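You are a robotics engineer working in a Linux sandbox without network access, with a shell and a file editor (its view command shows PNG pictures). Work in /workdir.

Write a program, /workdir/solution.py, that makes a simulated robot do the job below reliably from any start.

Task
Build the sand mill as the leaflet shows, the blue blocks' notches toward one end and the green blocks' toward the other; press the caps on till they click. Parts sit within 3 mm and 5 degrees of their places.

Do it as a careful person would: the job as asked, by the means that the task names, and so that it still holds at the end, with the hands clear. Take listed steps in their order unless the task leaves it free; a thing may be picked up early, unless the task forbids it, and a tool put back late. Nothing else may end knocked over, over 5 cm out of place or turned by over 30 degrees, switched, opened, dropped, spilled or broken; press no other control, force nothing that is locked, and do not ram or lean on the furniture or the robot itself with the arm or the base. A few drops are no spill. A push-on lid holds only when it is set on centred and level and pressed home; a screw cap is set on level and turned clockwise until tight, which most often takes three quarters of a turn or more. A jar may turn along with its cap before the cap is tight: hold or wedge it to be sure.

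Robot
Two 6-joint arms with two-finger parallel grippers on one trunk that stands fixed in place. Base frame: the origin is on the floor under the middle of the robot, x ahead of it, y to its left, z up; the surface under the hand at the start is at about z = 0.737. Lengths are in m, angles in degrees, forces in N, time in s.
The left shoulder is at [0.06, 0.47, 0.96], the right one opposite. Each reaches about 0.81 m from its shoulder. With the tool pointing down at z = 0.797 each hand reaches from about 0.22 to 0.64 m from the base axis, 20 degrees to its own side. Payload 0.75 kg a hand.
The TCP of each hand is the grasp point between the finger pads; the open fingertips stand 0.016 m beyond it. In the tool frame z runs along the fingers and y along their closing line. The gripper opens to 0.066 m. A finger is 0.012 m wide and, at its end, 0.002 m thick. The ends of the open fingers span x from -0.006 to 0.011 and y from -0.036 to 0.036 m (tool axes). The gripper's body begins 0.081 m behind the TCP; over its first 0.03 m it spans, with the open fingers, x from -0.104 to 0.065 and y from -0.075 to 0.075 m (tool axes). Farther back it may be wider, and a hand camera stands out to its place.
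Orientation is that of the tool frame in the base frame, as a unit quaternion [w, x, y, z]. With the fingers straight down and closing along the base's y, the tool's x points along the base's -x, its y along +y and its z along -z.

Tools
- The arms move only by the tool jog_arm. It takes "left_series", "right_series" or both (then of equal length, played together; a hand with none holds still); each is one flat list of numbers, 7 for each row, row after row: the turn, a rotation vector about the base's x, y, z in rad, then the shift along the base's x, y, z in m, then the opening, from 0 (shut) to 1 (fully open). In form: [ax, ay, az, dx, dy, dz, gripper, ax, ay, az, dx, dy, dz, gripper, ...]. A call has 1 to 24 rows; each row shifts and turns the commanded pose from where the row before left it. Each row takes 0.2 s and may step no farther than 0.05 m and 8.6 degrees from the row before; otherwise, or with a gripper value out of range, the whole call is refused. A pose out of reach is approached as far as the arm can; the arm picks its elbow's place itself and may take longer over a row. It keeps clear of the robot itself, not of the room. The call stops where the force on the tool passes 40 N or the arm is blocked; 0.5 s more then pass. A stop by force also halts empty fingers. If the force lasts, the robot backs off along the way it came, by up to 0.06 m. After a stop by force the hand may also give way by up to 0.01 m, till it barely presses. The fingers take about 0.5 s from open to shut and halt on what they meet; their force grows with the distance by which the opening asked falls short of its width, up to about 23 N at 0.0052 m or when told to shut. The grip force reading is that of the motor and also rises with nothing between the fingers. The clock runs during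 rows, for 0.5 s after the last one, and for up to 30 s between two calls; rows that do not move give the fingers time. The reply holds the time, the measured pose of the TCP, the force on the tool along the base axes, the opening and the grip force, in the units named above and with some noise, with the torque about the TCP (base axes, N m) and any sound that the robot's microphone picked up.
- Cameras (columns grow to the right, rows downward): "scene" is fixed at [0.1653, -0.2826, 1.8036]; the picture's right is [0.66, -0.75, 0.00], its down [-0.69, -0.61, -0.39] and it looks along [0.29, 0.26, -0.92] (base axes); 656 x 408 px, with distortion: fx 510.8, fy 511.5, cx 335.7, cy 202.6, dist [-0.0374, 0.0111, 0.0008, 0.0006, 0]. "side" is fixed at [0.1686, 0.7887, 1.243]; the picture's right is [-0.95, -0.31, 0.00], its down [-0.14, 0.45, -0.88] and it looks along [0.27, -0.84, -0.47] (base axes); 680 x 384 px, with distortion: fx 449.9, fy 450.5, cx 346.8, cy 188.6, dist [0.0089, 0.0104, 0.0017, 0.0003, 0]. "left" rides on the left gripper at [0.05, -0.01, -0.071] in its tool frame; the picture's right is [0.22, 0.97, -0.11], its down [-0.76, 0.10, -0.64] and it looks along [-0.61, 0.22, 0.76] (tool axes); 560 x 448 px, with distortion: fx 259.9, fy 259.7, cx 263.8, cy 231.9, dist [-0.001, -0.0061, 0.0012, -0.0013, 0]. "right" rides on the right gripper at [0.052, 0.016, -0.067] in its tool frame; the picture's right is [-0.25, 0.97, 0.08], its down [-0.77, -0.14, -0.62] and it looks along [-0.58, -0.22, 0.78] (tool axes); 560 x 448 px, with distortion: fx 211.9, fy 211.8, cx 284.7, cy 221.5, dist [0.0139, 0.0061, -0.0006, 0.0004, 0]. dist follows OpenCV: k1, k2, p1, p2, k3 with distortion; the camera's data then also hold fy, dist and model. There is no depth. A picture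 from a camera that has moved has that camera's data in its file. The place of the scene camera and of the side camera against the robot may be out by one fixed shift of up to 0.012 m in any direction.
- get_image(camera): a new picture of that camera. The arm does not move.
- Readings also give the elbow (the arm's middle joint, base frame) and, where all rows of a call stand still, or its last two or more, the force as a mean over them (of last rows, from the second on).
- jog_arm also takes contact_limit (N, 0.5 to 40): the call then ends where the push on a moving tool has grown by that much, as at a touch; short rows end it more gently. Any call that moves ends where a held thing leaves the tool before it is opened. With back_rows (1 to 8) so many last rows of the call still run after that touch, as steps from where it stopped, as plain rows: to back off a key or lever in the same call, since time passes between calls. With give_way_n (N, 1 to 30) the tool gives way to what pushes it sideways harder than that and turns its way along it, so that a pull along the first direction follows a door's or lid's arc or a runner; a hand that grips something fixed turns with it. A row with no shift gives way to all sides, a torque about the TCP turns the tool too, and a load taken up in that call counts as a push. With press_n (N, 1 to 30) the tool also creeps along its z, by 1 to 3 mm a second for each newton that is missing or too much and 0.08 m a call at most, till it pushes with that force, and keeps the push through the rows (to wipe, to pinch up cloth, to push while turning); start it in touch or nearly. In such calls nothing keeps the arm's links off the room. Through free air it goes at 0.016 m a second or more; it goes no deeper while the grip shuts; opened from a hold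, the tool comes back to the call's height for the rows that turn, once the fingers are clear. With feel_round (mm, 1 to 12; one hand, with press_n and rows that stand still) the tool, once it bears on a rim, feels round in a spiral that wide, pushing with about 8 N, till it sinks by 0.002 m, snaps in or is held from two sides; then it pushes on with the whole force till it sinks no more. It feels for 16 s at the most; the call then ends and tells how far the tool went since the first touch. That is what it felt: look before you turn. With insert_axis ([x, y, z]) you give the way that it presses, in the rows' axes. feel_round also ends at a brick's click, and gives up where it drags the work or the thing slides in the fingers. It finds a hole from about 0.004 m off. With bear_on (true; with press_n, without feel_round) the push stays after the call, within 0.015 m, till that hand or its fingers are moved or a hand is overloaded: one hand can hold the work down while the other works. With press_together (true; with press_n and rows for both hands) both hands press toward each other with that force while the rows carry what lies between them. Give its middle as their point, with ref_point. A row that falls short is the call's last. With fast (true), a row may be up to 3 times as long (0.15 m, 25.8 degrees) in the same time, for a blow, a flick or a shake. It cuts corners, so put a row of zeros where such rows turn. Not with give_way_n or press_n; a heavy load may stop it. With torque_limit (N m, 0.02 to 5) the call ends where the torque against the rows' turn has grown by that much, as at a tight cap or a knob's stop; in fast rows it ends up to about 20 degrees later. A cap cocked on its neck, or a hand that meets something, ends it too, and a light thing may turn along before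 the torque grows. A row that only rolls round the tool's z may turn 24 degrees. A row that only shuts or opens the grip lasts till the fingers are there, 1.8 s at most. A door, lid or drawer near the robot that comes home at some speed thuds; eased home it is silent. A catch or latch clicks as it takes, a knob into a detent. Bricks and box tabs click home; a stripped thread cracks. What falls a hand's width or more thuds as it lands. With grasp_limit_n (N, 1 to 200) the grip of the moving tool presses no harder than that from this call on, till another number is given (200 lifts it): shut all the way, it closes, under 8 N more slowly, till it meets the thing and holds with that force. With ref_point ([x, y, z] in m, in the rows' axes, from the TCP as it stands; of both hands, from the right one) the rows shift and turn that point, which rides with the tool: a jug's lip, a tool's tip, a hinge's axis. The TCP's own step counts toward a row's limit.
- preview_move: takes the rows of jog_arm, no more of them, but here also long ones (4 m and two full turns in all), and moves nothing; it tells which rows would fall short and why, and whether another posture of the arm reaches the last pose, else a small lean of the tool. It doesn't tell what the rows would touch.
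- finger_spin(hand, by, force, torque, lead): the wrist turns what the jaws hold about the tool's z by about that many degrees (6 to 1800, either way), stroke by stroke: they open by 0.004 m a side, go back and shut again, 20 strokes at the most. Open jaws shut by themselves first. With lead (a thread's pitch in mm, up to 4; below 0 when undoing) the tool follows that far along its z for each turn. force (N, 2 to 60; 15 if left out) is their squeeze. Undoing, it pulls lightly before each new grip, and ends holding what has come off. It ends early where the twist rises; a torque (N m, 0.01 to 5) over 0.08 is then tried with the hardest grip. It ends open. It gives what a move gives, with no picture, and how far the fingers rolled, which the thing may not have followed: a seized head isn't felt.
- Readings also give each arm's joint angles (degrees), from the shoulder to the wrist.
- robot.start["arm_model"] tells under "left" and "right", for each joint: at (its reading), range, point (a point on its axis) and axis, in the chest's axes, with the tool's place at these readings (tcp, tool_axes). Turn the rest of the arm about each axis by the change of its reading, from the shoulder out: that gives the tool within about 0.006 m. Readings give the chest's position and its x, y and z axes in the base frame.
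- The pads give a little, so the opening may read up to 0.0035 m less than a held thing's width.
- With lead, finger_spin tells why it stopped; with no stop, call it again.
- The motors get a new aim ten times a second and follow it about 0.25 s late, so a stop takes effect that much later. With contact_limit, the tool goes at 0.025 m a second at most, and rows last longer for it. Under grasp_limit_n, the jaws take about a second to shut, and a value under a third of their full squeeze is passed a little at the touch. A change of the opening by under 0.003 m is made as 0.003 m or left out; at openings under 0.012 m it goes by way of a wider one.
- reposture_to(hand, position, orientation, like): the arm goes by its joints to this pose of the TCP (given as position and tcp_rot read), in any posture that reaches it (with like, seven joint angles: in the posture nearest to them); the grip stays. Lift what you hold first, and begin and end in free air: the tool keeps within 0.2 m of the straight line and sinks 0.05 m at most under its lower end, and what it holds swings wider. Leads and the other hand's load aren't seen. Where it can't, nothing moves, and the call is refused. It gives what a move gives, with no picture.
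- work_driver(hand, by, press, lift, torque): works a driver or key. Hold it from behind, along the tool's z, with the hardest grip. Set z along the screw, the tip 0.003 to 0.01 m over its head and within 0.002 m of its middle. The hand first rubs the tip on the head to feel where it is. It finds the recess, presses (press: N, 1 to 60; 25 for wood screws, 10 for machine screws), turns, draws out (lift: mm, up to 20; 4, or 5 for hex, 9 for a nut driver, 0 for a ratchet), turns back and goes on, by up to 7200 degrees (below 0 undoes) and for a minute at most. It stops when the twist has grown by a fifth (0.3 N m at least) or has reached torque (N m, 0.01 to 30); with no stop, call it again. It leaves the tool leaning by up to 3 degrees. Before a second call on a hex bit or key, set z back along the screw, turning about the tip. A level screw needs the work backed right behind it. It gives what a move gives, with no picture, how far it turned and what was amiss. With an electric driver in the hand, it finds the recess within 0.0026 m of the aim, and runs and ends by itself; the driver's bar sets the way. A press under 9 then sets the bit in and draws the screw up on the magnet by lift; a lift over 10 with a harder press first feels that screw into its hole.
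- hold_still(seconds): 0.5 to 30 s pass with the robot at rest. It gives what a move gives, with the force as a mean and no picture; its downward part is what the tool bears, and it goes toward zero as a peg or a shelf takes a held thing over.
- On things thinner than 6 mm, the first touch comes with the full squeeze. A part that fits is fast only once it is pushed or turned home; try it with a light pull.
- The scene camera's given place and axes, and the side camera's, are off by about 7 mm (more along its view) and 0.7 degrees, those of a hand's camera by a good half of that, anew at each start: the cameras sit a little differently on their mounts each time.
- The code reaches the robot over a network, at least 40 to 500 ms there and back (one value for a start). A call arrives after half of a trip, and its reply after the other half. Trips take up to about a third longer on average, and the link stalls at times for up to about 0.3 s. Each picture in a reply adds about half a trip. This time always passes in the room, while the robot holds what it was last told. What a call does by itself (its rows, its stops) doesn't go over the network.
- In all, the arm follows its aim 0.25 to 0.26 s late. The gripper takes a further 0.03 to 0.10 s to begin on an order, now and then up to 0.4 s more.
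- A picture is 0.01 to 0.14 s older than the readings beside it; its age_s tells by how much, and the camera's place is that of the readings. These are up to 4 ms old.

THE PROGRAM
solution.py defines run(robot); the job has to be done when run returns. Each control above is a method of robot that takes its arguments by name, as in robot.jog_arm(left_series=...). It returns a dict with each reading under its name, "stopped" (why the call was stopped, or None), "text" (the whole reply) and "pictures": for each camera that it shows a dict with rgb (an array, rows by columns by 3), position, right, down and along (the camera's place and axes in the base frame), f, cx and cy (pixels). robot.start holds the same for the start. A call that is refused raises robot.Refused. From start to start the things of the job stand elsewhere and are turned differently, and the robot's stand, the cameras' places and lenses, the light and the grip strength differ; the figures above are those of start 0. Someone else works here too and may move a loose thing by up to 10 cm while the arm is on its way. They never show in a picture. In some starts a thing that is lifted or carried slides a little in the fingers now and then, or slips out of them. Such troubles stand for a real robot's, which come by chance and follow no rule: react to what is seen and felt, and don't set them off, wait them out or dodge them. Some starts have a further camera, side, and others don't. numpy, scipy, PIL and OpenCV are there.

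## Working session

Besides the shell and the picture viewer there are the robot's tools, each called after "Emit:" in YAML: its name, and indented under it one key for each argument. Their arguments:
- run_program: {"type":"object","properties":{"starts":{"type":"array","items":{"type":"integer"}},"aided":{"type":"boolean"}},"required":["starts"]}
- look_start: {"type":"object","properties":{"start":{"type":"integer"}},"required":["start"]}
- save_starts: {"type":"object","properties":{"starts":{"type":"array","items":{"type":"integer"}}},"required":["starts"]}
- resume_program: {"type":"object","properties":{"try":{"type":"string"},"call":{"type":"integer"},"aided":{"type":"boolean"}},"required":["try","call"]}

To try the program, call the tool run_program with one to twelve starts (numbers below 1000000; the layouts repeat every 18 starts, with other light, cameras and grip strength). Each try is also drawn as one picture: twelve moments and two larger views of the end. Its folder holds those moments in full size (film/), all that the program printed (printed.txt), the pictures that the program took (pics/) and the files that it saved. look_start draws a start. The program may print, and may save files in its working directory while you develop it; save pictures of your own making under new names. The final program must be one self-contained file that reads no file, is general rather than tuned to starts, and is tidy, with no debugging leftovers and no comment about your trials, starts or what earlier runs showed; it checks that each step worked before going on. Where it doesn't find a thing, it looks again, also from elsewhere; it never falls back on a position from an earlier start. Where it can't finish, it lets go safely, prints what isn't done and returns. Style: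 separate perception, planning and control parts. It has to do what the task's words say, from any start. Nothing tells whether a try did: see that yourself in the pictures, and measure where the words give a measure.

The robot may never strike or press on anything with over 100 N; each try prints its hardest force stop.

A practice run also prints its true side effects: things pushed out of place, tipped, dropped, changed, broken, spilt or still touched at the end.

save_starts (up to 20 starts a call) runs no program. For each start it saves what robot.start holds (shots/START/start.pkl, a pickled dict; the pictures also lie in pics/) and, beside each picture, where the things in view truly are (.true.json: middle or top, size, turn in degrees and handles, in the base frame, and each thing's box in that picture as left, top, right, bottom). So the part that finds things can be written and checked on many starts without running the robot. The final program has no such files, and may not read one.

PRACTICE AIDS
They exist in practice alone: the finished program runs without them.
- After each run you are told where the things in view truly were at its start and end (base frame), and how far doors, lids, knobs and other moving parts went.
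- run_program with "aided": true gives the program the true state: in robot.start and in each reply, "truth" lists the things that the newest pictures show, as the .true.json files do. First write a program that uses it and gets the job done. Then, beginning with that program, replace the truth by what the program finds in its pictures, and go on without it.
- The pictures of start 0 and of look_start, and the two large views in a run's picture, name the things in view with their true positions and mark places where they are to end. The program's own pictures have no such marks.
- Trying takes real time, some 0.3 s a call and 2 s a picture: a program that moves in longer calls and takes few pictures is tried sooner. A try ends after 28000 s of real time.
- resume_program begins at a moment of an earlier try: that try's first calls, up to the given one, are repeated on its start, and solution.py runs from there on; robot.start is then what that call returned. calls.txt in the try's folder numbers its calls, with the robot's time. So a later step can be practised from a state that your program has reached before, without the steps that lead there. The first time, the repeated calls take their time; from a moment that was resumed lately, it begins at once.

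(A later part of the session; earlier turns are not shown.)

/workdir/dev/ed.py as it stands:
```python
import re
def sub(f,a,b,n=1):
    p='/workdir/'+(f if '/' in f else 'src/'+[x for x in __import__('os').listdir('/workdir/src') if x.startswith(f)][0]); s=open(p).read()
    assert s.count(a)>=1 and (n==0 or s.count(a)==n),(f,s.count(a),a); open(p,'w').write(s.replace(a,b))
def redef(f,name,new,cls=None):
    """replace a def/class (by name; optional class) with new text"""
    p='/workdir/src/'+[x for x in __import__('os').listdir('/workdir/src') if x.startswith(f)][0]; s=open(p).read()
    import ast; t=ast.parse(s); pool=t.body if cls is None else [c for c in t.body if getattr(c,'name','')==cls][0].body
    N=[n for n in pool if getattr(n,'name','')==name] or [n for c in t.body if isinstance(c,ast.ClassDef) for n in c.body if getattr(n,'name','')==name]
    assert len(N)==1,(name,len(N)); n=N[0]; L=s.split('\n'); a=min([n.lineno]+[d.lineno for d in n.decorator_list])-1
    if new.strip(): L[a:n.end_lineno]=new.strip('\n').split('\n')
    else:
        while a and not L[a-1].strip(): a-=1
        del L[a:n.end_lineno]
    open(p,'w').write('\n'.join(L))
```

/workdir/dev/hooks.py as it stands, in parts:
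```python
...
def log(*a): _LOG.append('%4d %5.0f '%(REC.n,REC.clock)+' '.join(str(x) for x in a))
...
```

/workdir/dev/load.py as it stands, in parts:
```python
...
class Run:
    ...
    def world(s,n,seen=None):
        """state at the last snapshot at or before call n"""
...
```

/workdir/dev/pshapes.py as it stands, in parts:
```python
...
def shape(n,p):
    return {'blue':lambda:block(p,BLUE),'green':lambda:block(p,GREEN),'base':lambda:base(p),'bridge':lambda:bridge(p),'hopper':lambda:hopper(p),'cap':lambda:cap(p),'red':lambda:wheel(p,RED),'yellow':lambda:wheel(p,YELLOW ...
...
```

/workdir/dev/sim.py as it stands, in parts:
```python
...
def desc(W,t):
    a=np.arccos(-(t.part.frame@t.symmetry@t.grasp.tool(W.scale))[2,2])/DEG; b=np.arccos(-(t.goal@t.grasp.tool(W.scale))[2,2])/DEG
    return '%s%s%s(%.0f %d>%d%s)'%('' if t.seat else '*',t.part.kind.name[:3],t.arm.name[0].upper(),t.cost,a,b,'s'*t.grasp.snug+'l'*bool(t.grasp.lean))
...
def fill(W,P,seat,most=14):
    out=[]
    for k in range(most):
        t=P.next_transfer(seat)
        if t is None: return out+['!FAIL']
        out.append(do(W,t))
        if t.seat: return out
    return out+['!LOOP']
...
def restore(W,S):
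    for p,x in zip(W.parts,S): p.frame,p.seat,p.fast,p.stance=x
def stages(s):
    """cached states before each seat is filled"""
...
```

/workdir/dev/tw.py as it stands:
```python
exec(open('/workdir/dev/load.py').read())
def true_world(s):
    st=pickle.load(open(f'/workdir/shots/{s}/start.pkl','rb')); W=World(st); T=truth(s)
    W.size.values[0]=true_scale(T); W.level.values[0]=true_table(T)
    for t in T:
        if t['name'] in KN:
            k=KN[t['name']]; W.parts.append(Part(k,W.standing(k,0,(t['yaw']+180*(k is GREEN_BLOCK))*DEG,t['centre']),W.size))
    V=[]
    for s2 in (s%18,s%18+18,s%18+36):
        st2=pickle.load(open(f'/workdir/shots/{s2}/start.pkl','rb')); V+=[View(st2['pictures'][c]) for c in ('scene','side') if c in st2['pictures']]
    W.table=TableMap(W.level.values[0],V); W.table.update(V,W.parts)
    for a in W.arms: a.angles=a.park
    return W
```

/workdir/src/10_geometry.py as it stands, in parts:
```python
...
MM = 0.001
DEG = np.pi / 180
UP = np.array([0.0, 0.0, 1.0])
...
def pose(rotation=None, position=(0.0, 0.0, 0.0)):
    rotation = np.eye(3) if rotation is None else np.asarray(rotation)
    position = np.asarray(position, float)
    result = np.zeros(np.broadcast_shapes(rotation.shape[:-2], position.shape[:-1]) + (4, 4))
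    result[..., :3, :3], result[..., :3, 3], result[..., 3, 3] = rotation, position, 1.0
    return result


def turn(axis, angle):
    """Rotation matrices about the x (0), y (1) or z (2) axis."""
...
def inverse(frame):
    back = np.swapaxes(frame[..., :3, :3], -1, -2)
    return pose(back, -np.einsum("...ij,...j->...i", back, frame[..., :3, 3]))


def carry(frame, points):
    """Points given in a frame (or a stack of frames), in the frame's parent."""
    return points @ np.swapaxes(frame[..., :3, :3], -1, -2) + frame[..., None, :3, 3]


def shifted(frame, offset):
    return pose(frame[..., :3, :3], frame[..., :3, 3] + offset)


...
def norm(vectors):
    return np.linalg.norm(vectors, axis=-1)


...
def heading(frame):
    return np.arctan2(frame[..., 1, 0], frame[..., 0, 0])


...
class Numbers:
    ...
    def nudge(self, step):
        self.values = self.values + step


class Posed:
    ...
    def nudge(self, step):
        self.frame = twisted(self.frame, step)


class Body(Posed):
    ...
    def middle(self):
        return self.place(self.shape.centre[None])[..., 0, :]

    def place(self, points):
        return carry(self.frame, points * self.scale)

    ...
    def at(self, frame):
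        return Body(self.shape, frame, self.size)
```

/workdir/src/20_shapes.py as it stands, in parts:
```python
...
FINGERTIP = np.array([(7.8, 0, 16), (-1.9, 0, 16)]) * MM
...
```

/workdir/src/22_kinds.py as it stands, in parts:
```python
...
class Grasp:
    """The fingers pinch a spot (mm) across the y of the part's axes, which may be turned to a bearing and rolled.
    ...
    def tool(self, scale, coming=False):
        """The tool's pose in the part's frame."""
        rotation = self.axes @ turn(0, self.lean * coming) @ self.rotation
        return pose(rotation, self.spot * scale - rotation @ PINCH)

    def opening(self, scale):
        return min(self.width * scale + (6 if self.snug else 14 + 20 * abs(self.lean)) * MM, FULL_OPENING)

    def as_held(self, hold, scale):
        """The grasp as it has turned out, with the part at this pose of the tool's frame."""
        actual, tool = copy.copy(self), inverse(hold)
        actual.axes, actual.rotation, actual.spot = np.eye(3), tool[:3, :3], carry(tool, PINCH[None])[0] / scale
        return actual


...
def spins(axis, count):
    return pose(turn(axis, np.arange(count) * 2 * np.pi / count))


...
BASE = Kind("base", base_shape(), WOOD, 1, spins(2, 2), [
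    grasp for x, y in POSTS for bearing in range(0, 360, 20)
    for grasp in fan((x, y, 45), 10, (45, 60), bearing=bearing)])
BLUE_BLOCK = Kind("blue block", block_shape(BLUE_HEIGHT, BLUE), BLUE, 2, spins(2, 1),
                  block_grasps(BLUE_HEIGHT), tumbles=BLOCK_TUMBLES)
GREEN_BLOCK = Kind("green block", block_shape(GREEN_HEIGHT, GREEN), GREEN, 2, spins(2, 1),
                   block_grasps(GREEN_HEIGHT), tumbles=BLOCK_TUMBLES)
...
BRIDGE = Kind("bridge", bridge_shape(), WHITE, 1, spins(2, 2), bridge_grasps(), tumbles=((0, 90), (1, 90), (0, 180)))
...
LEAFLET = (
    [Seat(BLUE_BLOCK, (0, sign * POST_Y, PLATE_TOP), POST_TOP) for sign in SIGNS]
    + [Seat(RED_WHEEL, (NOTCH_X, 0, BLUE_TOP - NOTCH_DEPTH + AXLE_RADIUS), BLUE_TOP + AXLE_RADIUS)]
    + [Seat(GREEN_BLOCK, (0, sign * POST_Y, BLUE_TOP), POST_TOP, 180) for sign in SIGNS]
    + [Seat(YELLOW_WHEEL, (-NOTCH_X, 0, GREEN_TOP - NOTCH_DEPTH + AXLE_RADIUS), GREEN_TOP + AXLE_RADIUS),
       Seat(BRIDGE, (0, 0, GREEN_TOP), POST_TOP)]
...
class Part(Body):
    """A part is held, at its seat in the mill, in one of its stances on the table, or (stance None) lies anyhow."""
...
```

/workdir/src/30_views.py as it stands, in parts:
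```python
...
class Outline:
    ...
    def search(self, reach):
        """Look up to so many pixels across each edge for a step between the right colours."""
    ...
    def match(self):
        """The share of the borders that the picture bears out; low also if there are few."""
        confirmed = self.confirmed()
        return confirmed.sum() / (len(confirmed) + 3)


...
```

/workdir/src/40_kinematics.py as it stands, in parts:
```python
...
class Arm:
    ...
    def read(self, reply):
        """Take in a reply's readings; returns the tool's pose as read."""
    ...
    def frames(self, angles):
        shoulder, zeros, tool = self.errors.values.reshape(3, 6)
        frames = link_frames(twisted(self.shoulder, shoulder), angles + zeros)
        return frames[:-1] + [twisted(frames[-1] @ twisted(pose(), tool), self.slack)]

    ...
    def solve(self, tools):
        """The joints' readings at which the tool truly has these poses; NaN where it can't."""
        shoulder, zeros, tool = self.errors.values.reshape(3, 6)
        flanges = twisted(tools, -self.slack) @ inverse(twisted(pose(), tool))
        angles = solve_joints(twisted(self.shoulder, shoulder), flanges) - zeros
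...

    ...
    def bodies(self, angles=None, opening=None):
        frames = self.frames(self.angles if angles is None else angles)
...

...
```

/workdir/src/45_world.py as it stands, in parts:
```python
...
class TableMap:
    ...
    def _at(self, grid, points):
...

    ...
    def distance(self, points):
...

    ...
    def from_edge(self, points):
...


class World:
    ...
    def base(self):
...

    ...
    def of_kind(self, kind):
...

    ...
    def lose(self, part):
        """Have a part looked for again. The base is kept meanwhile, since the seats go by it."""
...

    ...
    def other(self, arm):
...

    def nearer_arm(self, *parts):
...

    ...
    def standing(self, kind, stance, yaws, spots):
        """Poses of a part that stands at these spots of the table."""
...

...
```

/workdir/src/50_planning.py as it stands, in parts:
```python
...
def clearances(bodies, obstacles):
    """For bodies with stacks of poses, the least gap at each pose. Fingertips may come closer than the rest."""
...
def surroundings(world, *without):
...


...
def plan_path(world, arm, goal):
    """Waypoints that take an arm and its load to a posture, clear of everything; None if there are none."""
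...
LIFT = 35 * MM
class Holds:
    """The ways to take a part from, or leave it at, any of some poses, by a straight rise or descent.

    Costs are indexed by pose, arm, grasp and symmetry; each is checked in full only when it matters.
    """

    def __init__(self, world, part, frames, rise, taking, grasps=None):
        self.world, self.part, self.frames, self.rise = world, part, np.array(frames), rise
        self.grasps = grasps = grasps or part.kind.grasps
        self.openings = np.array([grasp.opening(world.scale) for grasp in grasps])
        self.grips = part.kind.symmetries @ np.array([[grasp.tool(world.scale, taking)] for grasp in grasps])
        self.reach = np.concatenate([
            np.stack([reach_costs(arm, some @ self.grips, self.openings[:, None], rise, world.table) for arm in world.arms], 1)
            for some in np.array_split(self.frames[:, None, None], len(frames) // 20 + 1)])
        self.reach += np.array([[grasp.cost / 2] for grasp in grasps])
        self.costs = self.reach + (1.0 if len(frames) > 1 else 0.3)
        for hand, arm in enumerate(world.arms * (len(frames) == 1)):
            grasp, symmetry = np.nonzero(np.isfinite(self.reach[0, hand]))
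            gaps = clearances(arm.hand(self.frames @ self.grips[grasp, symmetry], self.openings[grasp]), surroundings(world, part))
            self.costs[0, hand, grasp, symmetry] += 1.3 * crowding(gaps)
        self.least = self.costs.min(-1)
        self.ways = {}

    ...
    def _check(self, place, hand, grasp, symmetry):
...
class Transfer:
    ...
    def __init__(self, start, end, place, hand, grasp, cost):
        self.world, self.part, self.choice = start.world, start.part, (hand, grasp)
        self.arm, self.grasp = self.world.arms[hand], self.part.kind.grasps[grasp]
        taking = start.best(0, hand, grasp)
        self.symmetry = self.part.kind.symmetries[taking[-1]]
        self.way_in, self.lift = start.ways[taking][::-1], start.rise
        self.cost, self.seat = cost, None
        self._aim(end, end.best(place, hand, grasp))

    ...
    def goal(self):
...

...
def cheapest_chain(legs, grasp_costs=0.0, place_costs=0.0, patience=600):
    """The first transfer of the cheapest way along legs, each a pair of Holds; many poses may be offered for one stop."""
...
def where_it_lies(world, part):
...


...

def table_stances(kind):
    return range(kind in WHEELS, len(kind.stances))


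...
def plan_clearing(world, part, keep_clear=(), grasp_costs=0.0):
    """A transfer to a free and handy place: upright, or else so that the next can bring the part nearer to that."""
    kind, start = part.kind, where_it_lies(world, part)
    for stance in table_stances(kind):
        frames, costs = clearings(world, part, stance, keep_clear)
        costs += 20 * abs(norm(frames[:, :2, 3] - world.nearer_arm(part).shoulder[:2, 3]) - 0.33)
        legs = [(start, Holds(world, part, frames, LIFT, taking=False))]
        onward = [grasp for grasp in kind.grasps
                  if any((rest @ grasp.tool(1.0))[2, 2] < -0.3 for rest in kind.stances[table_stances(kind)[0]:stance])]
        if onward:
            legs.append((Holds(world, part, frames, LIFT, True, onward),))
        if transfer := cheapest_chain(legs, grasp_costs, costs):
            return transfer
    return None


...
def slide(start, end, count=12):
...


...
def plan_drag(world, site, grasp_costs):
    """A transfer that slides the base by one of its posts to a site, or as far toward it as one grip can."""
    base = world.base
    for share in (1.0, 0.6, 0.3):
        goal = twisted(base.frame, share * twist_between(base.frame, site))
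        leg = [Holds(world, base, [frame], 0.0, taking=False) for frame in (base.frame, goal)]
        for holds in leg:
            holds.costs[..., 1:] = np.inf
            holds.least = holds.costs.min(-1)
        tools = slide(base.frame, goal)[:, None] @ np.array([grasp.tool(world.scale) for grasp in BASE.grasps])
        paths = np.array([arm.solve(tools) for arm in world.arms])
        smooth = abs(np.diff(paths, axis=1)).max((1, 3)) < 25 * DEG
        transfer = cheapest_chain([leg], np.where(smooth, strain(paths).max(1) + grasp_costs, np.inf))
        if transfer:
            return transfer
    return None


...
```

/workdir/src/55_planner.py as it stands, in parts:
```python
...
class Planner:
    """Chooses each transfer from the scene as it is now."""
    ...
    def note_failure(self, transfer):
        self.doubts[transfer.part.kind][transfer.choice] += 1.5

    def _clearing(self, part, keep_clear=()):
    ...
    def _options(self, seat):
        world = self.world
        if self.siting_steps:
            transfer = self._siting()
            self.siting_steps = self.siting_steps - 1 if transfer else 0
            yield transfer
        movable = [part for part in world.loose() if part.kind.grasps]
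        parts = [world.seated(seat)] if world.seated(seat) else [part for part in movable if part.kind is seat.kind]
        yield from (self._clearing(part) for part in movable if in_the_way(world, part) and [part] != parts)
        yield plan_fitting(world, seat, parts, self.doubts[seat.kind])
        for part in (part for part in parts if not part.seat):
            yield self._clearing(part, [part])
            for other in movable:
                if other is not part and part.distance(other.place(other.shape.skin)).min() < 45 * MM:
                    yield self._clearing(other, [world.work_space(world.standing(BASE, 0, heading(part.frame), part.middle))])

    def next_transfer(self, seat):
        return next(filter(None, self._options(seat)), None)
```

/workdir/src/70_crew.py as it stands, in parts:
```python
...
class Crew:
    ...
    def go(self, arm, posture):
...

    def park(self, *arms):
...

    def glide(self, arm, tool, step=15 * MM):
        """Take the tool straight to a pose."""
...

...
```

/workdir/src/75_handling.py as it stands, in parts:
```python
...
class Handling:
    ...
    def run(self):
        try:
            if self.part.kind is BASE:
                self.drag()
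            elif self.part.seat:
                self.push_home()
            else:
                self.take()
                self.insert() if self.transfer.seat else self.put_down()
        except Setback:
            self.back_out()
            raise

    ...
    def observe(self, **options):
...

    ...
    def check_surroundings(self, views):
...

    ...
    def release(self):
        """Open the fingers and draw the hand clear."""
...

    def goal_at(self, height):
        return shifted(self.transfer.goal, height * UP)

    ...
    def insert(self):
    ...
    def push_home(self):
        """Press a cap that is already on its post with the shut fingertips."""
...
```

```bash
cd /workdir && export OMP_NUM_THREADS=1 OPENBLAS_NUM_THREADS=1 && cat > /tmp/a.py <<'E'
exec(open('/workdir/dev/sim.py').read())
R=Run('25_140'); W,V,q=R.world(10000)
print([(p.kind.name[:3],p.stance,bool(p.seat)) for p in W.parts],W.scale)
if len(W.of_kind(BLUE_BLOCK))<2:
    f=W.standing(BLUE_BLOCK,2,-86*DEG,np.array([0.6568,-0.1271])); p=Part(BLUE_BLOCK,f,W.size,2); p.frame=shifted(f,(np.array([0.6568,-0.1271,0])-p.middle)*(1,1,0)); W.parts.append(p)
p=[p for p in W.of_kind(BLUE_BLOCK) if not p.seat][0]
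print(p.middle, p.frame)
xs=np.arange(0.62,0.76,0.01)
print(xs)
for y in np.arange(-0.24,0.0,0.03): print('%.2f'%y,(W.table._at(W.table.heights,np.column_stack([xs,xs*0+y]))*1000).round())
H=where_it_lies(W,p)
for hand in (0,1):
  for g in np.nonzero(np.isfinite(H.reach[0,hand,:,0]))[0]:
    G=p.kind.grasps[g]; arm=W.arms[hand]; tool=p.frame@H.grips[g,0]; a=arm.solve(tool)
    gaps=[clearances([b],[W.table])[0]*1000 for b in arm.bodies(a[None],H.openings[g])]
    print(hand,g,G.spot*1000,G.width,'tilt %d'%(np.arccos(-tool[2,2])/DEG),H.reach[0,hand,g,0],H._check(0,hand,g,0)[1],np.round(gaps))
E
python3 /tmp/a.py; grep -l leaflet shots/14/*.json shots/14/pics/*.json shots/32/pics/*.json 2>/dev/null | head -3; ls runs/025_start140/pics | sed -n 130,150p
```

```text
[('bas', 0, False), ('blu', None, True), ('gre', 0, False), ('gre', 0, False), ('bri', 0, False), ('hop', 0, False), ('whe', 0, False), ('red', 0, False), ('yel', 0, False), ('cap', 0, False), ('cap', 0, False), ('cap', 0, False), ('cap', 0, False)] 1.0388100703331002
[ 0.66 -0.13  0.75] [[ 0.07  0.    1.    0.63]
 [-1.    0.    0.07 -0.13]
 [ 0.   -1.    0.    0.75]
 [ 0.    0.    0.    1.  ]]
[0.62 0.63 0.64 0.65 0.66 0.67 0.68 0.69 0.7  0.71 0.72 0.73 0.74 0.75 0.76]
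-0.24 [  0.   0.   0.   0.   0.   0.   0.   0.  25.  35.  56.  79. 103. 127. 152.]
-0.21 [  0.   0.   0.   0.   0.   0.   0.   0.   0.  25.  35.  56.  71.  90. 106.]
-0.18 [ 0.  0.  0.  0.  0.  0.  0.  0.  0.  0.  0.  0. 25. 35. 56.]
-0.15 [ 0.  0.  0.  0.  0.  0.  0.  0.  0.  0.  0.  0.  0.  0. 25.]
-0.12 [ 0.  0.  0.  0.  0.  0.  0.  0.  0.  0.  0.  0. 25. 35. 56.]
-0.09 [ 0.  0.  0.  0.  0.  0.  0.  0.  0.  0. 25. 35. 56. 71. 90.]
-0.06 [ 0.  0.  0.  0.  0.  0.  0.  0.  0.  0.  0. 25. 35. 56. 79.]
-0.03 [ 0.  0.  0.  0.  0.  0.  0.  0.  0.  0. 25. 35. 56. 71. 90.]
205_left.png
211_right.json
211_right.png
214_right.json
214_right.png
217_scene.json
217_scene.png
218_side.json
218_side.png
219_scene.json
219_scene.png
220_side.json
220_side.png
223_right.json
223_right.png
228_right.json
228_right.png
233_right.json
233_right.png
237_scene.json
237_scene.png
```

```bash
cd /workdir && for d in runs/01[5-9]_* runs/02[0-5]_*; do [ -f $d/log.txt ] || continue; python3 - $d <<'E'
import sys,re
d=sys.argv[1]; L=open(d+'/log.txt').read().split('\n'); out=[]; step='';tr=''
for l in L:
    if 'TRANSFER' in l: tr=' '.join(l.split()[3:5])[:8]+re.search(r'from (\[.*?\])',l).group(1)
    m=re.match(r'\s*\d+\s+\d+\s+(seize|put_down|insert|carry_over|align|press|release|DROP.*)$',l)
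    if m: step=m.group(1)[:10]
    if 'SETBACK' in l and ('slip' in l or 'slid' in l): out.append(tr+step+('OUT' if 'slipped' in l else 'slid'))
print(d[5:],out) if out else print(d[5:],end='; ')
E
done
```

```text
015_start0; 015_start15; 015_start3; 016_start15; 016_start3; 017_start15; 017_start3; 017_start4 ['blue blo[368. 179.1]carry_overOUT']
017_start8; 018_start108; 018_start109 ['blue blo[437.8 143.4]put_downslid', 'blue blo[349.5 312.3]seizeOUT', 'blue blo[488.5 379.8]carry_overOUT']
018_start110 ['blue blo[258.7 29.2]seizeOUT', 'bridge r[376.8 -109.9]seizeOUT', 'bridge r[350.4 -127. ]carry_overOUT', 'bridge r[521.4 -305.4]alignOUT']
018_start113; 018_start114; 018_start115; 018_start117 ['bridge r[471.6 -490.5]seizeOUT']
018_start4; 019_start109; 019_start110; 019_start117 ['hopper r[451. -671.3]seizeOUT', 'hopper r[459.2 -670.3]seizeOUT', 'hopper r[460.5 -669.5]insertslid']
019_start4; 020_start109; 020_start110; 021_start109 ['cap left[411.8 209.4]alignslid']
021_start111 ['green bl[369.7 339.3]carry_overOUT', 'hopper r[568.8 -518.7]carry_overslid']
021_start112 ['cap left[351.5 420.8]insertslid', 'cap left[406.8 425.7]carry_overslid']
021_start116 ['blue blo[344.5 109.4]seizeOUT']
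022_start118 ['green bl[370.9 420.7]carry_overslid', 'bridge r[493.4 -197.4]carry_overOUT']
022_start119; 022_start120; 022_start121; 022_start122; 022_start123 ['blue blo[537.7 63.2]carry_overOUT']
022_start124; 022_start125; 023_start126; 023_start127; 023_start129 ['green bl[531. 77.]seizeOUT', 'bridge r[561.4 -311.4]seizeOUT']
023_start130; 023_start131 ['hopper r[616.9 -421. ]carry_overslid']
023_start132; 023_start133; 023_start134; 023_start135; 025_start136; 025_start137; 025_start138; 025_start139; 025_start140 ['blue blo[592.4 4.3]carry_overOUT']
025_start141; 025_start142 ['green bl[674. 149.4]seizeOUT']
025_start143 ['cap left[534.1 86.3]insertslid']
```

```bash
cd /workdir && export OMP_NUM_THREADS=1 OPENBLAS_NUM_THREADS=1 && cat dev/par.sh; ls out/stages*.pkl | wc -l; cat > dev/t_fall2.py <<'E'
exec(open('/workdir/dev/sim.py').read())
# first step only; wider scatter
s=int(sys.argv[1]); W,S=stages(s)
def drop(k,seed):
    rng=np.random.default_rng([s,k,seed,7]); restore(W,S[k][0]); p=W.parts[S[k][1]]; a,b=p.frame[:3,3],W.base.frame[:3,3]
    sts={BLUE_BLOCK:[0,1,1,2,2],GREEN_BLOCK:[0,1,1,2,2],BRIDGE:[0,0,0,1,3]}.get(p.kind,list(table_stances(p.kind))); p.stance=int(rng.choice(sts))
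    for a_ in W.arms: a_.angles=a_.park; a_.load=None
    while True:
        p.frame=W.standing(p.kind,p.stance,rng.uniform(0,6.283),a); m=a+(b-a)*rng.choice([0,rng.uniform()])+rng.normal(0,0.035,3); p.frame=shifted(p.frame,(m-p.middle)*(1,1,0))
        sk=p.place(p.shape.skin)
        if all(o.distance(sk).min()>0 and p.distance(o.place(o.shape.skin)).min()>0 for o in W.parts if o is not p) and W.table.from_edge(p.middle[None])[0]>0.01 and W.table.distance(sk).min()>-0.02: return p
if __name__=='__main__':
  for k in map(int,os.environ['SEATS'].split(',')):
    for seed in range(int(os.environ.get('N',2))):
        p=drop(k,seed); P=Planner(W); P.siting_steps=0; t0=time.time()
        d='%d/%d/%d %s st%d %s gap%d:'%(s,k,seed,p.kind.name[:3],p.stance,(p.middle[:2]*1000).round(),1000*min(o.distance(p.place(p.shape.skin)).min() for o in W.parts if o is not p))
        print(d,*fill(W,P,LEAFLET[k]),'t%d'%(time.time()-t0),flush=True)
E
(seq 0 17 | SEATS=1,2,4,5,6,11 N=3 xargs -P2 -n1 timeout 1500 python3 dev/t_fall2.py > out/fall2.txt 2>&1 &) ; sleep 500; cat out/fall2.txt | cut -c1-150 | head -70
```

```text
#!/bin/bash
# par.sh script args... : runs script on each arg, two at a time
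export OMP_NUM_THREADS=1 OPENBLAS_NUM_THREADS=1; S=$1; shift; rm -f /tmp/par_*; i=100
for a in "$@"; do i=$((i+1)); echo "python3 $S $a > /tmp/par_$i 2>&1"; done | xargs -P 2 -I{} bash -c "{}"; cat /tmp/par_*
18
0/1/0 blu st2 [478. 112.] gap24: *bluL(25 45>45s)s0 bluL(3 56>56) t1
1/1/0 blu st2 [306. 101.] gap7: *bluL(26 18>18s)s2 *bluL(22 45>45s)s0 bluL(3 48>48) t5
0/1/1 blu st1 [402. 262.] gap14: *bluL(17 19>19)s1 *bluL(23 32>57s)s0 bluL(3 48>48) t4
1/1/1 blu st0 [223. 188.] gap46: bluL(7 29>29) t0
0/1/2 blu st2 [393. 173.] gap30: *bluL(26 31>58s)s0 bluL(4 48>48) t1
0/2/0 red st2 [ 316. -169.] gap3: redR(6 48>4) t0
0/2/1 red st1 [ 472. -255.] gap1: redR(4 33>4) t0
0/2/2 red st1 [ 454. -145.] gap3: redR(4 16>4) t0
0/4/0 gre st1 [584.  75.] gap50: greR(27 45>44s) t1
0/4/1 gre st1 [585. 127.] gap29: greL(18 58>31s) t1
1/1/2 blu st1 [234. 122.] gap46: !FAIL t6
1/2/0 red st1 [ 334. -131.] gap10: redR(4 54>9) t0
1/2/1 red st1 [ 224. -280.] gap5: redR(11 0>10l) t0
1/2/2 red st1 [ 338. -143.] gap13: redR(4 44>9) t0
0/4/2 gre st1 [526.  41.] gap46: *greL(27 19>70s)s0 greL(2 30>30) t2
0/5/0 yel st1 [ 365. -371.] gap1: yelR(1 2>17) t0
0/5/1 yel st1 [ 483. -215.] gap10: yelR(1 17>18) t0
1/4/0 gre st2 [548. 245.] gap37: greL(14 45>45s) t2
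0/5/2 yel st2 [ 481. -318.] gap16: yelR(1 42>24) t0
0/6/0 bri st0 [ 540. -298.] gap22: briR(1 0>0) t0
0/6/1 bri st0 [ 580. -299.] gap36: briR(1 0>0) t0
1/4/1 gre st2 [560. 287.] gap46: greL(14 19>70s) t2
0/6/2 bri st1 [ 537. -295.] gap32: *briR(6 0>0)s1 *briR(9 45>44)s0 briR(1 0>0) t2
0/11/0 hop st0 [ 540. -437.] gap50: hopR(1 14>14) t0
0/11/1 hop st0 [ 523. -431.] gap50: hopR(1 14>14) t0
0/11/2 hop st1 [ 532. -340.] gap50: hopR(1 29>30) t0
1/4/2 gre st1 [556. 275.] gap46: *greL(20 45>44s)s0 greL(2 30>30) t2
1/5/0 yel st1 [ 264. -469.] gap15: yelR(2 7>3) t0
2/1/0 blu st2 [549. 246.] gap37: *bluL(16 0>0)s2 *bluL(23 45>45s)s0 bluL(3 40>40) t3
2/1/1 blu st2 [520. 281.] gap29: *bluL(23 45>45s)s0 bluL(3 56>56) t1
2/1/2 blu st1 [387.  76.] gap3: *bluL(17 20>20)s1 *bluL(23 32>57s)s0 bluL(3 40>40) t3
2/2/0 red st1 [ 341. -207.] gap13: redR(5 14>9) t0
2/2/1 red st2 [ 319. -214.] gap5: redR(4 41>4) t0
2/2/2 red st2 [ 247. -290.] gap3: redR(4 48>4) t0
2/4/0 gre st1 [418.  36.] gap15: *greL(25 0>0s)s1 *greL(21 32>57s)s0 greL(2 44>44) t4
2/4/1 gre st1 [452.  62.] gap46: *greL(23 19>70s)s0 greL(2 30>30) t1
2/4/2 gre st1 [452.  39.] gap46: *greL(21 32>57s)s0 greL(2 44>44) t1
2/5/0 yel st1 [ 353. -229.] gap0: yelR(2 29>24) t0
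2/5/1 yel st2 [ 338. -200.] gap14: yelR(8 51>4) t1
2/5/2 yel st1 [ 341. -456.] gap9: yelR(1 43>12) t0
2/6/0 bri st0 [ 519. -380.] gap6: briR(2 0>0) t0
2/6/1 bri st0 [ 492. -338.] gap46: briR(2 0>0) t0
2/6/2 bri st1 [ 496. -355.] gap46: briR(11 59>30) t0
2/11/0 hop st0 [ 487. -532.] gap46: hopR(1 0>0) t0
2/11/1 hop st0 [ 599. -430.] gap46: hopR(1 0>0) t0
2/11/2 hop st2 [ 495. -482.] gap46: *hopR(6 70>20)s3 *hopR(5 0>0)s3 hopR(8 45>52) t5
1/5/1 yel st2 [ 308. -473.] gap14: *hopR(4 0>0)s0 !FAIL t32
1/5/2 yel st2 [ 233. -445.] gap0: yelR(2 43>3) t0
1/6/0 bri st0 [ 427. -243.] gap35: briR(2 15>15) t0
3/1/0 blu st0 [320. 183.] gap12: *bluL(10 0>0)s0 bluL(5 56>56) t2
1/6/1 bri st0 [ 410. -341.] gap22: briR(2 0>0) t0
3/1/1 blu st2 [346. 200.] gap33: *bluL(29 19>70s)s0 bluL(6 56>56) t2
3/1/2 blu st0 [329. 197.] gap40: bluL(9 30>30) t0
1/6/2 bri st3 [ 496. -316.] gap46: *briR(9 45>44)s2 briR(4 45>45) t2
1/11/0 hop st1 [ 421. -437.] gap46: hopR(1 44>14) t0
3/2/0 red st1 [ 416. -294.] gap12: redR(3 4>4) t0
1/11/1 hop st3 [ 355. -409.] gap2: hopR(5 45>52) t0
3/2/1 red st2 [ 239. -173.] gap31: redR(3 46>4) t0
3/2/2 red st2 [ 261. -203.] gap2: redR(5 45>4) t0
1/11/2 hop st2 [ 422. -503.] gap46: *hopR(7 45>45)s3 hopR(8 45>52) t3
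3/4/0 gre st2 [445. 116.] gap26: *greL(23 18>18s)s2 *greL(21 45>45s)s0 greL(2 29>29) t5
4/1/0 blu st0 [532. 445.] gap40: bluL(3 29>29) t0
3/4/1 gre st0 [412.  93.] gap0: greL(9 25>25l) t0
4/1/1 blu st1 [492. 377.] gap13: *bluL(23 32>57s)s0 bluL(3 48>48) t1
4/1/2 blu st2 [512. 466.] gap46: *bluL(27 19>70s)s0 bluL(3 48>48) t1
4/2/0 red st1 [ 380. -256.] gap1: redR(4 8>4) t0
4/2/1 red st1 [ 463. -127.] gap11: redR(5 4>4) t0
4/2/2 red st1 [ 358. -257.] gap15: redR(4 0>4) t0
3/4/2 gre st1 [474. 145.] gap21: *greL(23 0>0s)s1 *greL(21 32>57s)s0 greL(2 29>29) t4
3/5/0 yel st2 [ 303. -148.] gap9: yelR(9 41>4) t0
```

```bash
cd /workdir && sleep 120; pgrep -f t_fall2 | wc -l; wc -l out/fall2.txt; grep '!' out/fall2.txt | cut -c1-170; cat src/40_kinematics.py; sed -n 1,224p src/10_geometry.py | grep -n "^def \|^class \|    def \|\"\"\"" | cut -c1-160
```

```text
0
324 out/fall2.txt
1/1/2 blu st1 [234. 122.] gap46: !FAIL t6
1/5/1 yel st2 [ 308. -473.] gap14: *hopR(4 0>0)s0 !FAIL t32
4/4/0 gre st1 [694. 195.] gap46: !FAIL t5
4/5/2 yel st2 [ 491. -146.] gap30: !FAIL t12
4/11/2 hop st2 [ 571. -504.] gap46: !FAIL t2
6/1/1 blu st0 [322. 215.] gap51: *bluL(10 0>0)s0 bluL(4 56>56)!carry t3
6/4/0 gre st2 [594. 152.] gap51: !FAIL t4
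6/5/2 yel st2 [ 241. -333.] gap3: !FAIL t9
10/4/0 gre st1 [273. 122.] gap1: !FAIL t5
11/4/1 gre st1 [275. 105.] gap12: !FAIL t5
13/4/2 gre st2 [614.  88.] gap49: !FAIL t5
15/5/0 yel st2 [ 287. -211.] gap2: !FAIL t18
16/4/2 gre st1 [697. 145.] gap46: !FAIL t6


# =====================================================================================
# Models: the arms
# =====================================================================================

JOINT_AXES = (2, 1, 1, 2, 1, 2)
JOINT_LINKS = np.array([(0, 0, 0), (0, 0, 0), (0.05955, 0, 0.3), (0, 0, 0.2), (0, 0, 0.1), (0, 0, 0.1997)])
JOINT_LOW = np.array([-170, -95, 24, -170, 12, -170]) * DEG
JOINT_HIGH = np.array([170, 69.7, 170, 170, 122, 170]) * DEG
LINK_MASSES = np.array([0.0, 0.8, 0.3, 0.4, 0.3, 0.6])
LINK_CENTRES = np.array([(0, 0, 0), (0.02, 0, 0.2), (0, 0, 0.1), (0, 0, 0.05), (0, 0, 0.045), (-0.01, 0, -0.1)])


def link_frames(shoulder, angles):
    """The frame after each joint; the last is the tool's."""
    frames = [shoulder]
    for joint, (axis, link) in enumerate(zip(JOINT_AXES, JOINT_LINKS)):
        frames.append(frames[-1] @ pose(turn(axis, angles[..., joint]), link))
    return frames[1:]


def jacobian(frames, point):
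    axes = np.array([frame[:3, axis] for frame, axis in zip(frames, JOINT_AXES)])
    return np.hstack([axes, np.cross(axes, point - np.array(frames)[:, :3, 3])]).T


def solve_joints(shoulder, tool):
    """Joint angles of tool poses with the elbow up and the wrist bent forward; NaN out of reach."""
    local = inverse(shoulder) @ tool
    wrist = local[..., :3, 3] - JOINT_LINKS[5, 2] * local[..., :3, 2]
    upper, fore = norm(JOINT_LINKS[2]), JOINT_LINKS[3:5, 2].sum()
    crook = np.arctan2(JOINT_LINKS[2, 0], JOINT_LINKS[2, 2])
    cosine = (norm(wrist) ** 2 - upper ** 2 - fore ** 2) / (2 * upper * fore)
    elbow = np.where(abs(cosine) < 1, np.arccos(cosine.clip(-1, 1)), np.nan)
    waist = np.arctan2(wrist[..., 1], wrist[..., 0])
    lean = (np.arctan2(norm(wrist[..., :2]), wrist[..., 2])
            - np.arctan2(fore * np.sin(elbow), upper + fore * np.cos(elbow)))
    rest = np.swapaxes(turn(2, waist) @ turn(1, lean + elbow), -1, -2) @ local[..., :3, :3]
    return np.stack([waist, lean - crook, elbow + crook,
                     np.arctan2(rest[..., 1, 2], rest[..., 0, 2]),
                     np.arccos(rest[..., 2, 2].clip(-1, 1)),
                     np.arctan2(rest[..., 2, 1], -rest[..., 2, 0])], -1)


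def weight_torques(frames):
    """What each joint bears of the arm's own weight, in N m."""
    centres = [carry(frame, centre[None])[..., 0, :] for frame, centre in zip(frames, LINK_CENTRES)]
    torques = []
    for joint, (frame, axis) in enumerate(zip(frames, JOINT_AXES)):
        moment = sum(mass * (centre - frame[..., :3, 3]) for mass, centre in zip(LINK_MASSES[joint:], centres[joint:]))
        torques.append(np.sum(np.cross(moment, -9.81 * UP) * frame[..., :3, axis], -1))
    return np.stack(torques, -1)


class Arm:
    """What is known of an arm: its readings, how far they are out, and what it holds."""

    ERROR_SPREADS = np.repeat([1 * DEG, 4 * MM, 1.2 * DEG, 2.5 * DEG, 0.3 * DEG, 1.5 * MM], 3)

    def __init__(self, name, start):
        self.name = name
        self.side = 1 if name == "left" else -1
        self.park = np.array([-10 * self.side, -20, 100, 0, 85, 0]) * DEG
        self.shoulder = pose(None, (0.06, 0.47 * self.side, 0.96))
        self.errors = Numbers(*np.zeros(18))    # of the shoulder's pose, the joints' zeros, the tool's pose
        self.slack = np.zeros(6)                # what the last look found beyond these errors
        self.lens = View(start["pictures"][name])
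        self.mount = inverse(self.read(start)) @ self.lens.frame
        self.load = self.hold = None            # the part in the fingers and its pose in the tool's frame

    def read(self, reply):
        """Take in a reply's readings; returns the tool's pose as read."""
        self.readings = [float(angle) for angle in reply[self.name + "_joint angles"]]
        angles = np.delete(self.readings, 2) * DEG * (-self.side, 1, 1, -self.side, 1, -self.side)
        frames = link_frames(self.shoulder, angles)
        position = np.array(reply[self.name + "_position"])
        self.angles = angles + np.linalg.pinv(jacobian(frames, position)[3:]) @ (position - frames[-1][:3, 3])
        self.opening = reply[self.name + "_grip_width"]
        return pose(Rotation.from_quat(np.roll(reply[self.name + "_tcp_rot"], -1)).as_matrix(), position)

    def frames(self, angles):
        shoulder, zeros, tool = self.errors.values.reshape(3, 6)
        frames = link_frames(twisted(self.shoulder, shoulder), angles + zeros)
        return frames[:-1] + [twisted(frames[-1] @ twisted(pose(), tool), self.slack)]

    def tool(self, angles=None):
        return self.frames(self.angles if angles is None else angles)[-1]

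    def solve(self, tools):
        """The joints' readings at which the tool truly has these poses; NaN where it can't."""
        shoulder, zeros, tool = self.errors.values.reshape(3, 6)
        flanges = twisted(tools, -self.slack) @ inverse(twisted(pose(), tool))
        angles = solve_joints(twisted(self.shoulder, shoulder), flanges) - zeros
        return np.where(np.all((angles > JOINT_LOW) & (angles < JOINT_HIGH), -1, keepdims=True), angles, np.nan)

    def hand(self, tools, opening):
        """The fingers, the palm and the camera, for a tool pose or a stack of them."""
        fingers = [Body(shape, tools @ pose(None, np.multiply.outer(opening, (0, sign / 2, 0))))
                   for shape, sign in zip(FINGERS, SIGNS)]
        return fingers + [Body(PALM, tools), Body(CAMERAS[self.side], tools)]

    def bodies(self, angles=None, opening=None):
        frames = self.frames(self.angles if angles is None else angles)
        hand = self.hand(frames[-1], self.opening if opening is None else opening)
        return hand + [Body(FOREARM, frames[2]), Body(UPPER_ARM, frames[1])]

    def aim_camera(self, eyes, target, rolls):
        """Tool poses that put the camera at the eyes and show the target clear above the fingers."""
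        ahead = unit(target - eyes)
        across = unit(np.cross(UP, target - self.shoulder[:3, 3]))
        across = unit(np.cross(UP, ahead) + 0.1 * across)
        down = unit(np.cross(ahead, across))
        axes = np.stack([np.cross(down, ahead), down, ahead], -1) @ turn(2, rolls) @ turn(0, -23 * DEG)
        return pose(axes, eyes) @ inverse(self.mount)
24:def pose(rotation=None, position=(0.0, 0.0, 0.0)):
32:def turn(axis, angle):
33:    """Rotation matrices about the x (0), y (1) or z (2) axis."""
44:def inverse(frame):
49:def carry(frame, points):
50:    """Points given in a frame (or a stack of frames), in the frame's parent."""
54:def shifted(frame, offset):
58:def twisted(frame, twist):
63:def twist_between(start, end):
69:def norm(vectors):
73:def unit(vectors):
77:def heading(frame):
81:def wrap(angle, period=2 * np.pi):
85:class Solid:
86:    """A convex piece of one paint, given by its corners in mm."""
88:    def __init__(self, corners, paint):
103:    def hit(self, origin, rays):
104:        """Where unit rays enter the solid: their indices, distances and the faces' normals."""
116:def box(xs, ys, zs, paint):
120:def prism(outline, ys, paint):
124:def lathe(profile, paint, at=(0, 0, 0), axis=2, sides=24):
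125:    """A turned piece from (radius, height) pairs."""
131:class Shape:
132:    """Solids that make up one rigid thing."""
137:    def __init__(self, solids, spacing=7 * MM):
145:    def field(self):
146:        """A grid of the distances to the surface, negative inside, good up to RANGE."""
158:    def distance(self, points):
166:    def skin(self):
167:        """Points spread over the surface, corners and edges first."""
175:class Numbers:
176:    """Numbers that a fit may change."""
178:    def __init__(self, *values):
182:    def nudge(self, step):
186:class Posed:
187:    """Something with a pose that a fit may change."""
191:    def __init__(self, frame):
194:    def nudge(self, step):
198:class Body(Posed):
199:    """A shape at a pose, in a size that it may share with others."""
201:    def __init__(self, shape, frame, size=Numbers(1.0)):
206:    def scale(self):
210:    def middle(self):
213:    def place(self, points):
216:    def distance(self, points):
219:    def rough_distance(self, points):
223:    def at(self, frame):
```

```bash
cd /workdir && cp -r src old/src_ctx9a && cat > /tmp/e.py <<'E'
import sys; sys.path.insert(0,'dev')
from ed import *
sub('50','''    """The ways to take a part from, or leave it at, any of some poses, by a straight rise or descent.

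    Costs are indexed by pose, arm, grasp and symmetry; each is checked in full only when it matters.
''','''    """The ways to take a part from, or leave it at, any of some poses, by a straight rise or descent.

    With no rise the part slides, and its symmetries are of no use.
    Costs are indexed by pose, arm, grasp and symmetry; each is checked in full only when it matters.
''')
sub('50','''        self.grips = part.kind.symmetries @ np.array([[grasp.tool(world.scale, taking)] for grasp in grasps])
''','''        symmetries = part.kind.symmetries if rise else part.kind.symmetries[:1]
        self.grips = symmetries @ np.array([[grasp.tool(world.scale, taking)] for grasp in grasps])
''')
sub('50','self.world.arms[hand], self.part.kind.grasps[grasp]','self.world.arms[hand], start.grasps[grasp]')
sub('50','''        for holds in leg:
            holds.costs[..., 1:] = np.inf
            holds.least = holds.costs.min(-1)
''','')
sub('50','''        costs += 20 * abs(norm(frames[:, :2, 3] - world.nearer_arm(part).shoulder[:2, 3]) - 0.33)
        legs = [(start, Holds(world, part, frames, LIFT, taking=False))]
''','''        legs = [(start, Holds(world, part, frames, LIFT, taking=False))]
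''')
sub('50','''        if transfer := cheapest_chain(legs, grasp_costs, costs):
            return transfer
    return None
''','''        if transfer := cheapest_chain(legs, grasp_costs, costs + unhandiness(world, part, frames)):
            return transfer
    return None


def pushes(world, part, direction):
    """Grasps of nothing that put the fingertips low and close behind a part."""
    grid = np.meshgrid(np.arange(16, 110, 6) * MM, np.arange(0, 360, 30), (5, 30, 50), np.arange(0, 360, 90))
    behind, bearings, pitches, rolls = (values.ravel() for values in grid)
    tools = pose(turn(2, bearings * DEG) @ turn(1, (180 - pitches) * DEG) @ turn(2, rolls * DEG),
                 part.middle - behind[:, None] * direction)
    tools = shifted(tools, (world.table.level + 9 * MM - carry(tools, FINGERTIP)[..., 2:].min(1)) * UP)
    gaps = clearances(world.nearer_arm(part).hand(tools, 14 * MM), [part])
    return [Grasp((0, 0, 0), 0, pitch, 0, cost=far / (20 * MM)).as_held(inverse(tool) @ part.frame, world.scale)
            for tool, pitch, far, gap in zip(tools, pitches, behind, gaps) if 6 * MM < gap < 20 * MM]


def plan_nudge(world, part):
    """A transfer that pushes a part over the table, from where it can't be taken toward where it may be."""
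    directions = spins(2, 12)[:, :3, 0]
    goals = shifted(part.frame, 70 * MM * directions)
    costs = Holds(world, part, goals, LIFT, taking=True).least.min((1, 2)).clip(0, 20) + unhandiness(world, part, goals)
    for index in np.argsort(costs):
        gaps = clearances([part.at(slide(part.frame, goals[index]))], surroundings(world, part)[1:])
        edges = [world.table.from_edge(part.at(frame).middle) for frame in (part.frame, goals[index])]
        if gaps.min() > min(10 * MM, gaps[0] - 2 * MM) and edges[1] > min(80 * MM, edges[0]):
            grasps = pushes(world, part, directions[index])
            transfer = grasps and cheapest_chain([[Holds(world, part, [frame], 0.0, False, grasps)
                                                   for frame in (part.frame, goals[index])]])
            if transfer:
                return transfer
    return None
''')
sub('50','''def table_stances(kind):''','''def unhandiness(world, part, frames):
    return 20 * abs(norm((part.at(frames).middle - world.nearer_arm(part).shoulder[:3, 3])[:, :2]) - 0.33)


def table_stances(kind):''')
sub('55','''        self.doubts[transfer.part.kind][transfer.choice] += 1.5
''','''        if transfer.grasp in transfer.part.kind.grasps:
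            self.doubts[transfer.part.kind][transfer.choice] += 1.5
''')
sub('55','''heading(part.frame), part.middle))])
''','''heading(part.frame), part.middle))])
            yield plan_nudge(world, part)
''')
sub('75','''                self.push_home()
            else:''','''                self.push_home()
            elif not self.transfer.lift:
                self.nudge()
            else:''')
sub('75','''    def goal_at(self, height):''','''    def nudge(self):
        """Push the part over the table with the fingertips, and have it looked for."""
        crew, arm, scale = self.crew, self.arm, self.world.scale
        crew.park(self.world.other(arm))
        self.drive.opening = self.grasp.opening(scale)
        crew.go(arm, self.transfer.way_in[0])
        self.check_surroundings(self.observe())
        for frame in (self.part.frame, self.transfer.goal):
            crew.glide(arm, frame @ self.grasp.tool(scale), 8 * MM)
        self.part.frame = self.transfer.goal
        self.release()
        self.world.lose(self.part)

    def goal_at(self, height):''')
E
python3 /tmp/e.py && export OMP_NUM_THREADS=1 OPENBLAS_NUM_THREADS=1 && sed -n 205,224p src/10_geometry.py && cat > dev/t_nudge.py <<'E'
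import sys; c=sys.argv[1].split('/'); sys.argv[1]=c[0]; __name__='x'
exec(open('/workdir/dev/t_fall2.py').read())
_do=do
def do(W,t):
    if t.lift or t.part.kind is BASE: return _do(W,t)
    f='NUDGE'+desc(W,t)+str(((t.goal[:2,3]-t.part.frame[:2,3])*1000).round())+('!in' if plan_path(W,t.arm,t.way_in[0]) is None else ''); t.part.frame=t.goal; return f
k,seed=int(c[1]),int(c[2]); p=drop(k,seed); P=Planner(W); P.siting_steps=0; t0=time.time()
print(c,p.kind.name[:3],p.stance,(p.middle[:2]*1000).round(),*fill(W,P,LEAFLET[k]),'t%d'%(time.time()-t0))
E
dev/par.sh dev/t_nudge.py $(grep 'FAIL' out/fall2.txt | cut -d' ' -f1)
```

```text
    @property
    def scale(self):
        return self.size.values[0]

    @property
    def middle(self):
        return self.place(self.shape.centre[None])[..., 0, :]

    def place(self, points):
        return carry(self.frame, points * self.scale)

    def distance(self, points):
        return self.scale * self.shape.distance((points - self.frame[:3, 3]) @ (self.frame[:3, :3] / self.scale))

    def rough_distance(self, points):
        local = (points - self.frame[:3, 3]) @ self.frame[:3, :3]
        return norm(local - local.clip(self.shape.low * self.scale, self.shape.high * self.scale))

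    def at(self, frame):
        return Body(self.shape, frame, self.size)
['1', '1', '2'] blu 1 [234. 122.] NUDGE*bluL(5 4>4)[ 0. 70.] *greL(2 0>0)s0 NUDGE*bluL(5 4>4)[ 0. 70.] *bluL(39 17>17s)s1 bluL(16 32>57s) t24
['1', '5', '1'] yel 2 [ 308. -473.] *hopR(4 0>0)s0 NUDGE*yelR(7 4>4)[ 61. -35.] yelR(3 43>4) t34
['4', '4', '0'] gre 1 [694. 195.] NUDGE*greL(13 50>50)[-35. -61.] NUDGE*greL(11 50>50)[-35. -61.] NUDGE*greL(12 50>50)[35. 61.] NUDGE*greL(11 50>50)[-35. -61.] NUDGE*greL(12 50>50)[35. 61.] NUDGE*greL(11 50>50)[-35. -61.] NUDGE*greL(12 50>50)[35. 61.] NUDGE*greL(11 50>50)[-35. -61.] NUDGE*greL(12 50>50)[35. 61.] NUDGE*greL(11 50>50)[-35. -61.] NUDGE*greL(12 50>50)[35. 61.] NUDGE*greL(11 50>50)[-35. -61.] NUDGE*greL(12 50>50)[35. 61.] NUDGE*greL(11 50>50)[-35. -61.] !LOOP t84
['4', '5', '2'] yel 2 [ 491. -146.] NUDGE*yelR(10 4>4)[ 0. 70.] yelL(12 41>14) t13
['4', '11', '2'] hop 2 [ 571. -504.] NUDGE*hopR(4 4>4)[-70.   0.] *hopR(9 29>60)s3 *hopR(5 0>0)s3 hopR(7 45>52) t7
['6', '4', '0'] gre 2 [594. 152.] NUDGE*greL(8 29>29)[-70.   0.] *greL(24 18>18s)s2 greL(14 31>58s) t8
['6', '5', '2'] yel 2 [ 241. -333.] NUDGE*yelR(8 4>4)[  0. -70.] !FAIL t18
['10', '4', '0'] gre 1 [273. 122.] NUDGE*greL(4 4>4)[ 0. 70.] greL(17 32>57s) t8
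['11', '4', '1'] gre 1 [275. 105.] NUDGE*greL(6 4>4)[35. 61.] *greL(25 17>17s)s1 greL(18 58>31s) t9
['13', '4', '2'] gre 2 [614.  88.] NUDGE*greL(11 29>29)[35. 61.] NUDGE*greL(10 29>29)[-35. -61.] NUDGE*greL(11 29>29)[35. 61.] NUDGE*greL(10 29>29)[-35. -61.] NUDGE*greL(11 29>29)[35. 61.] NUDGE*greL(10 29>29)[-35. -61.] NUDGE*greL(11 29>29)[35. 61.] NUDGE*greL(10 29>29)[-35. -61.] NUDGE*greL(11 29>29)[35. 61.] NUDGE*greL(10 29>29)[-35. -61.] NUDGE*greL(11 29>29)[35. 61.] NUDGE*greL(10 29>29)[-35. -61.] NUDGE*greL(11 29>29)[35. 61.] NUDGE*greL(10 29>29)[-35. -61.] !LOOP t86
['15', '5', '0'] yel 2 [ 287. -211.] NUDGE*yelR(10 4>4)[-35.  61.] yelR(3 48>17) t19
['16', '4', '2'] gre 1 [697. 145.] !FAIL t6
```

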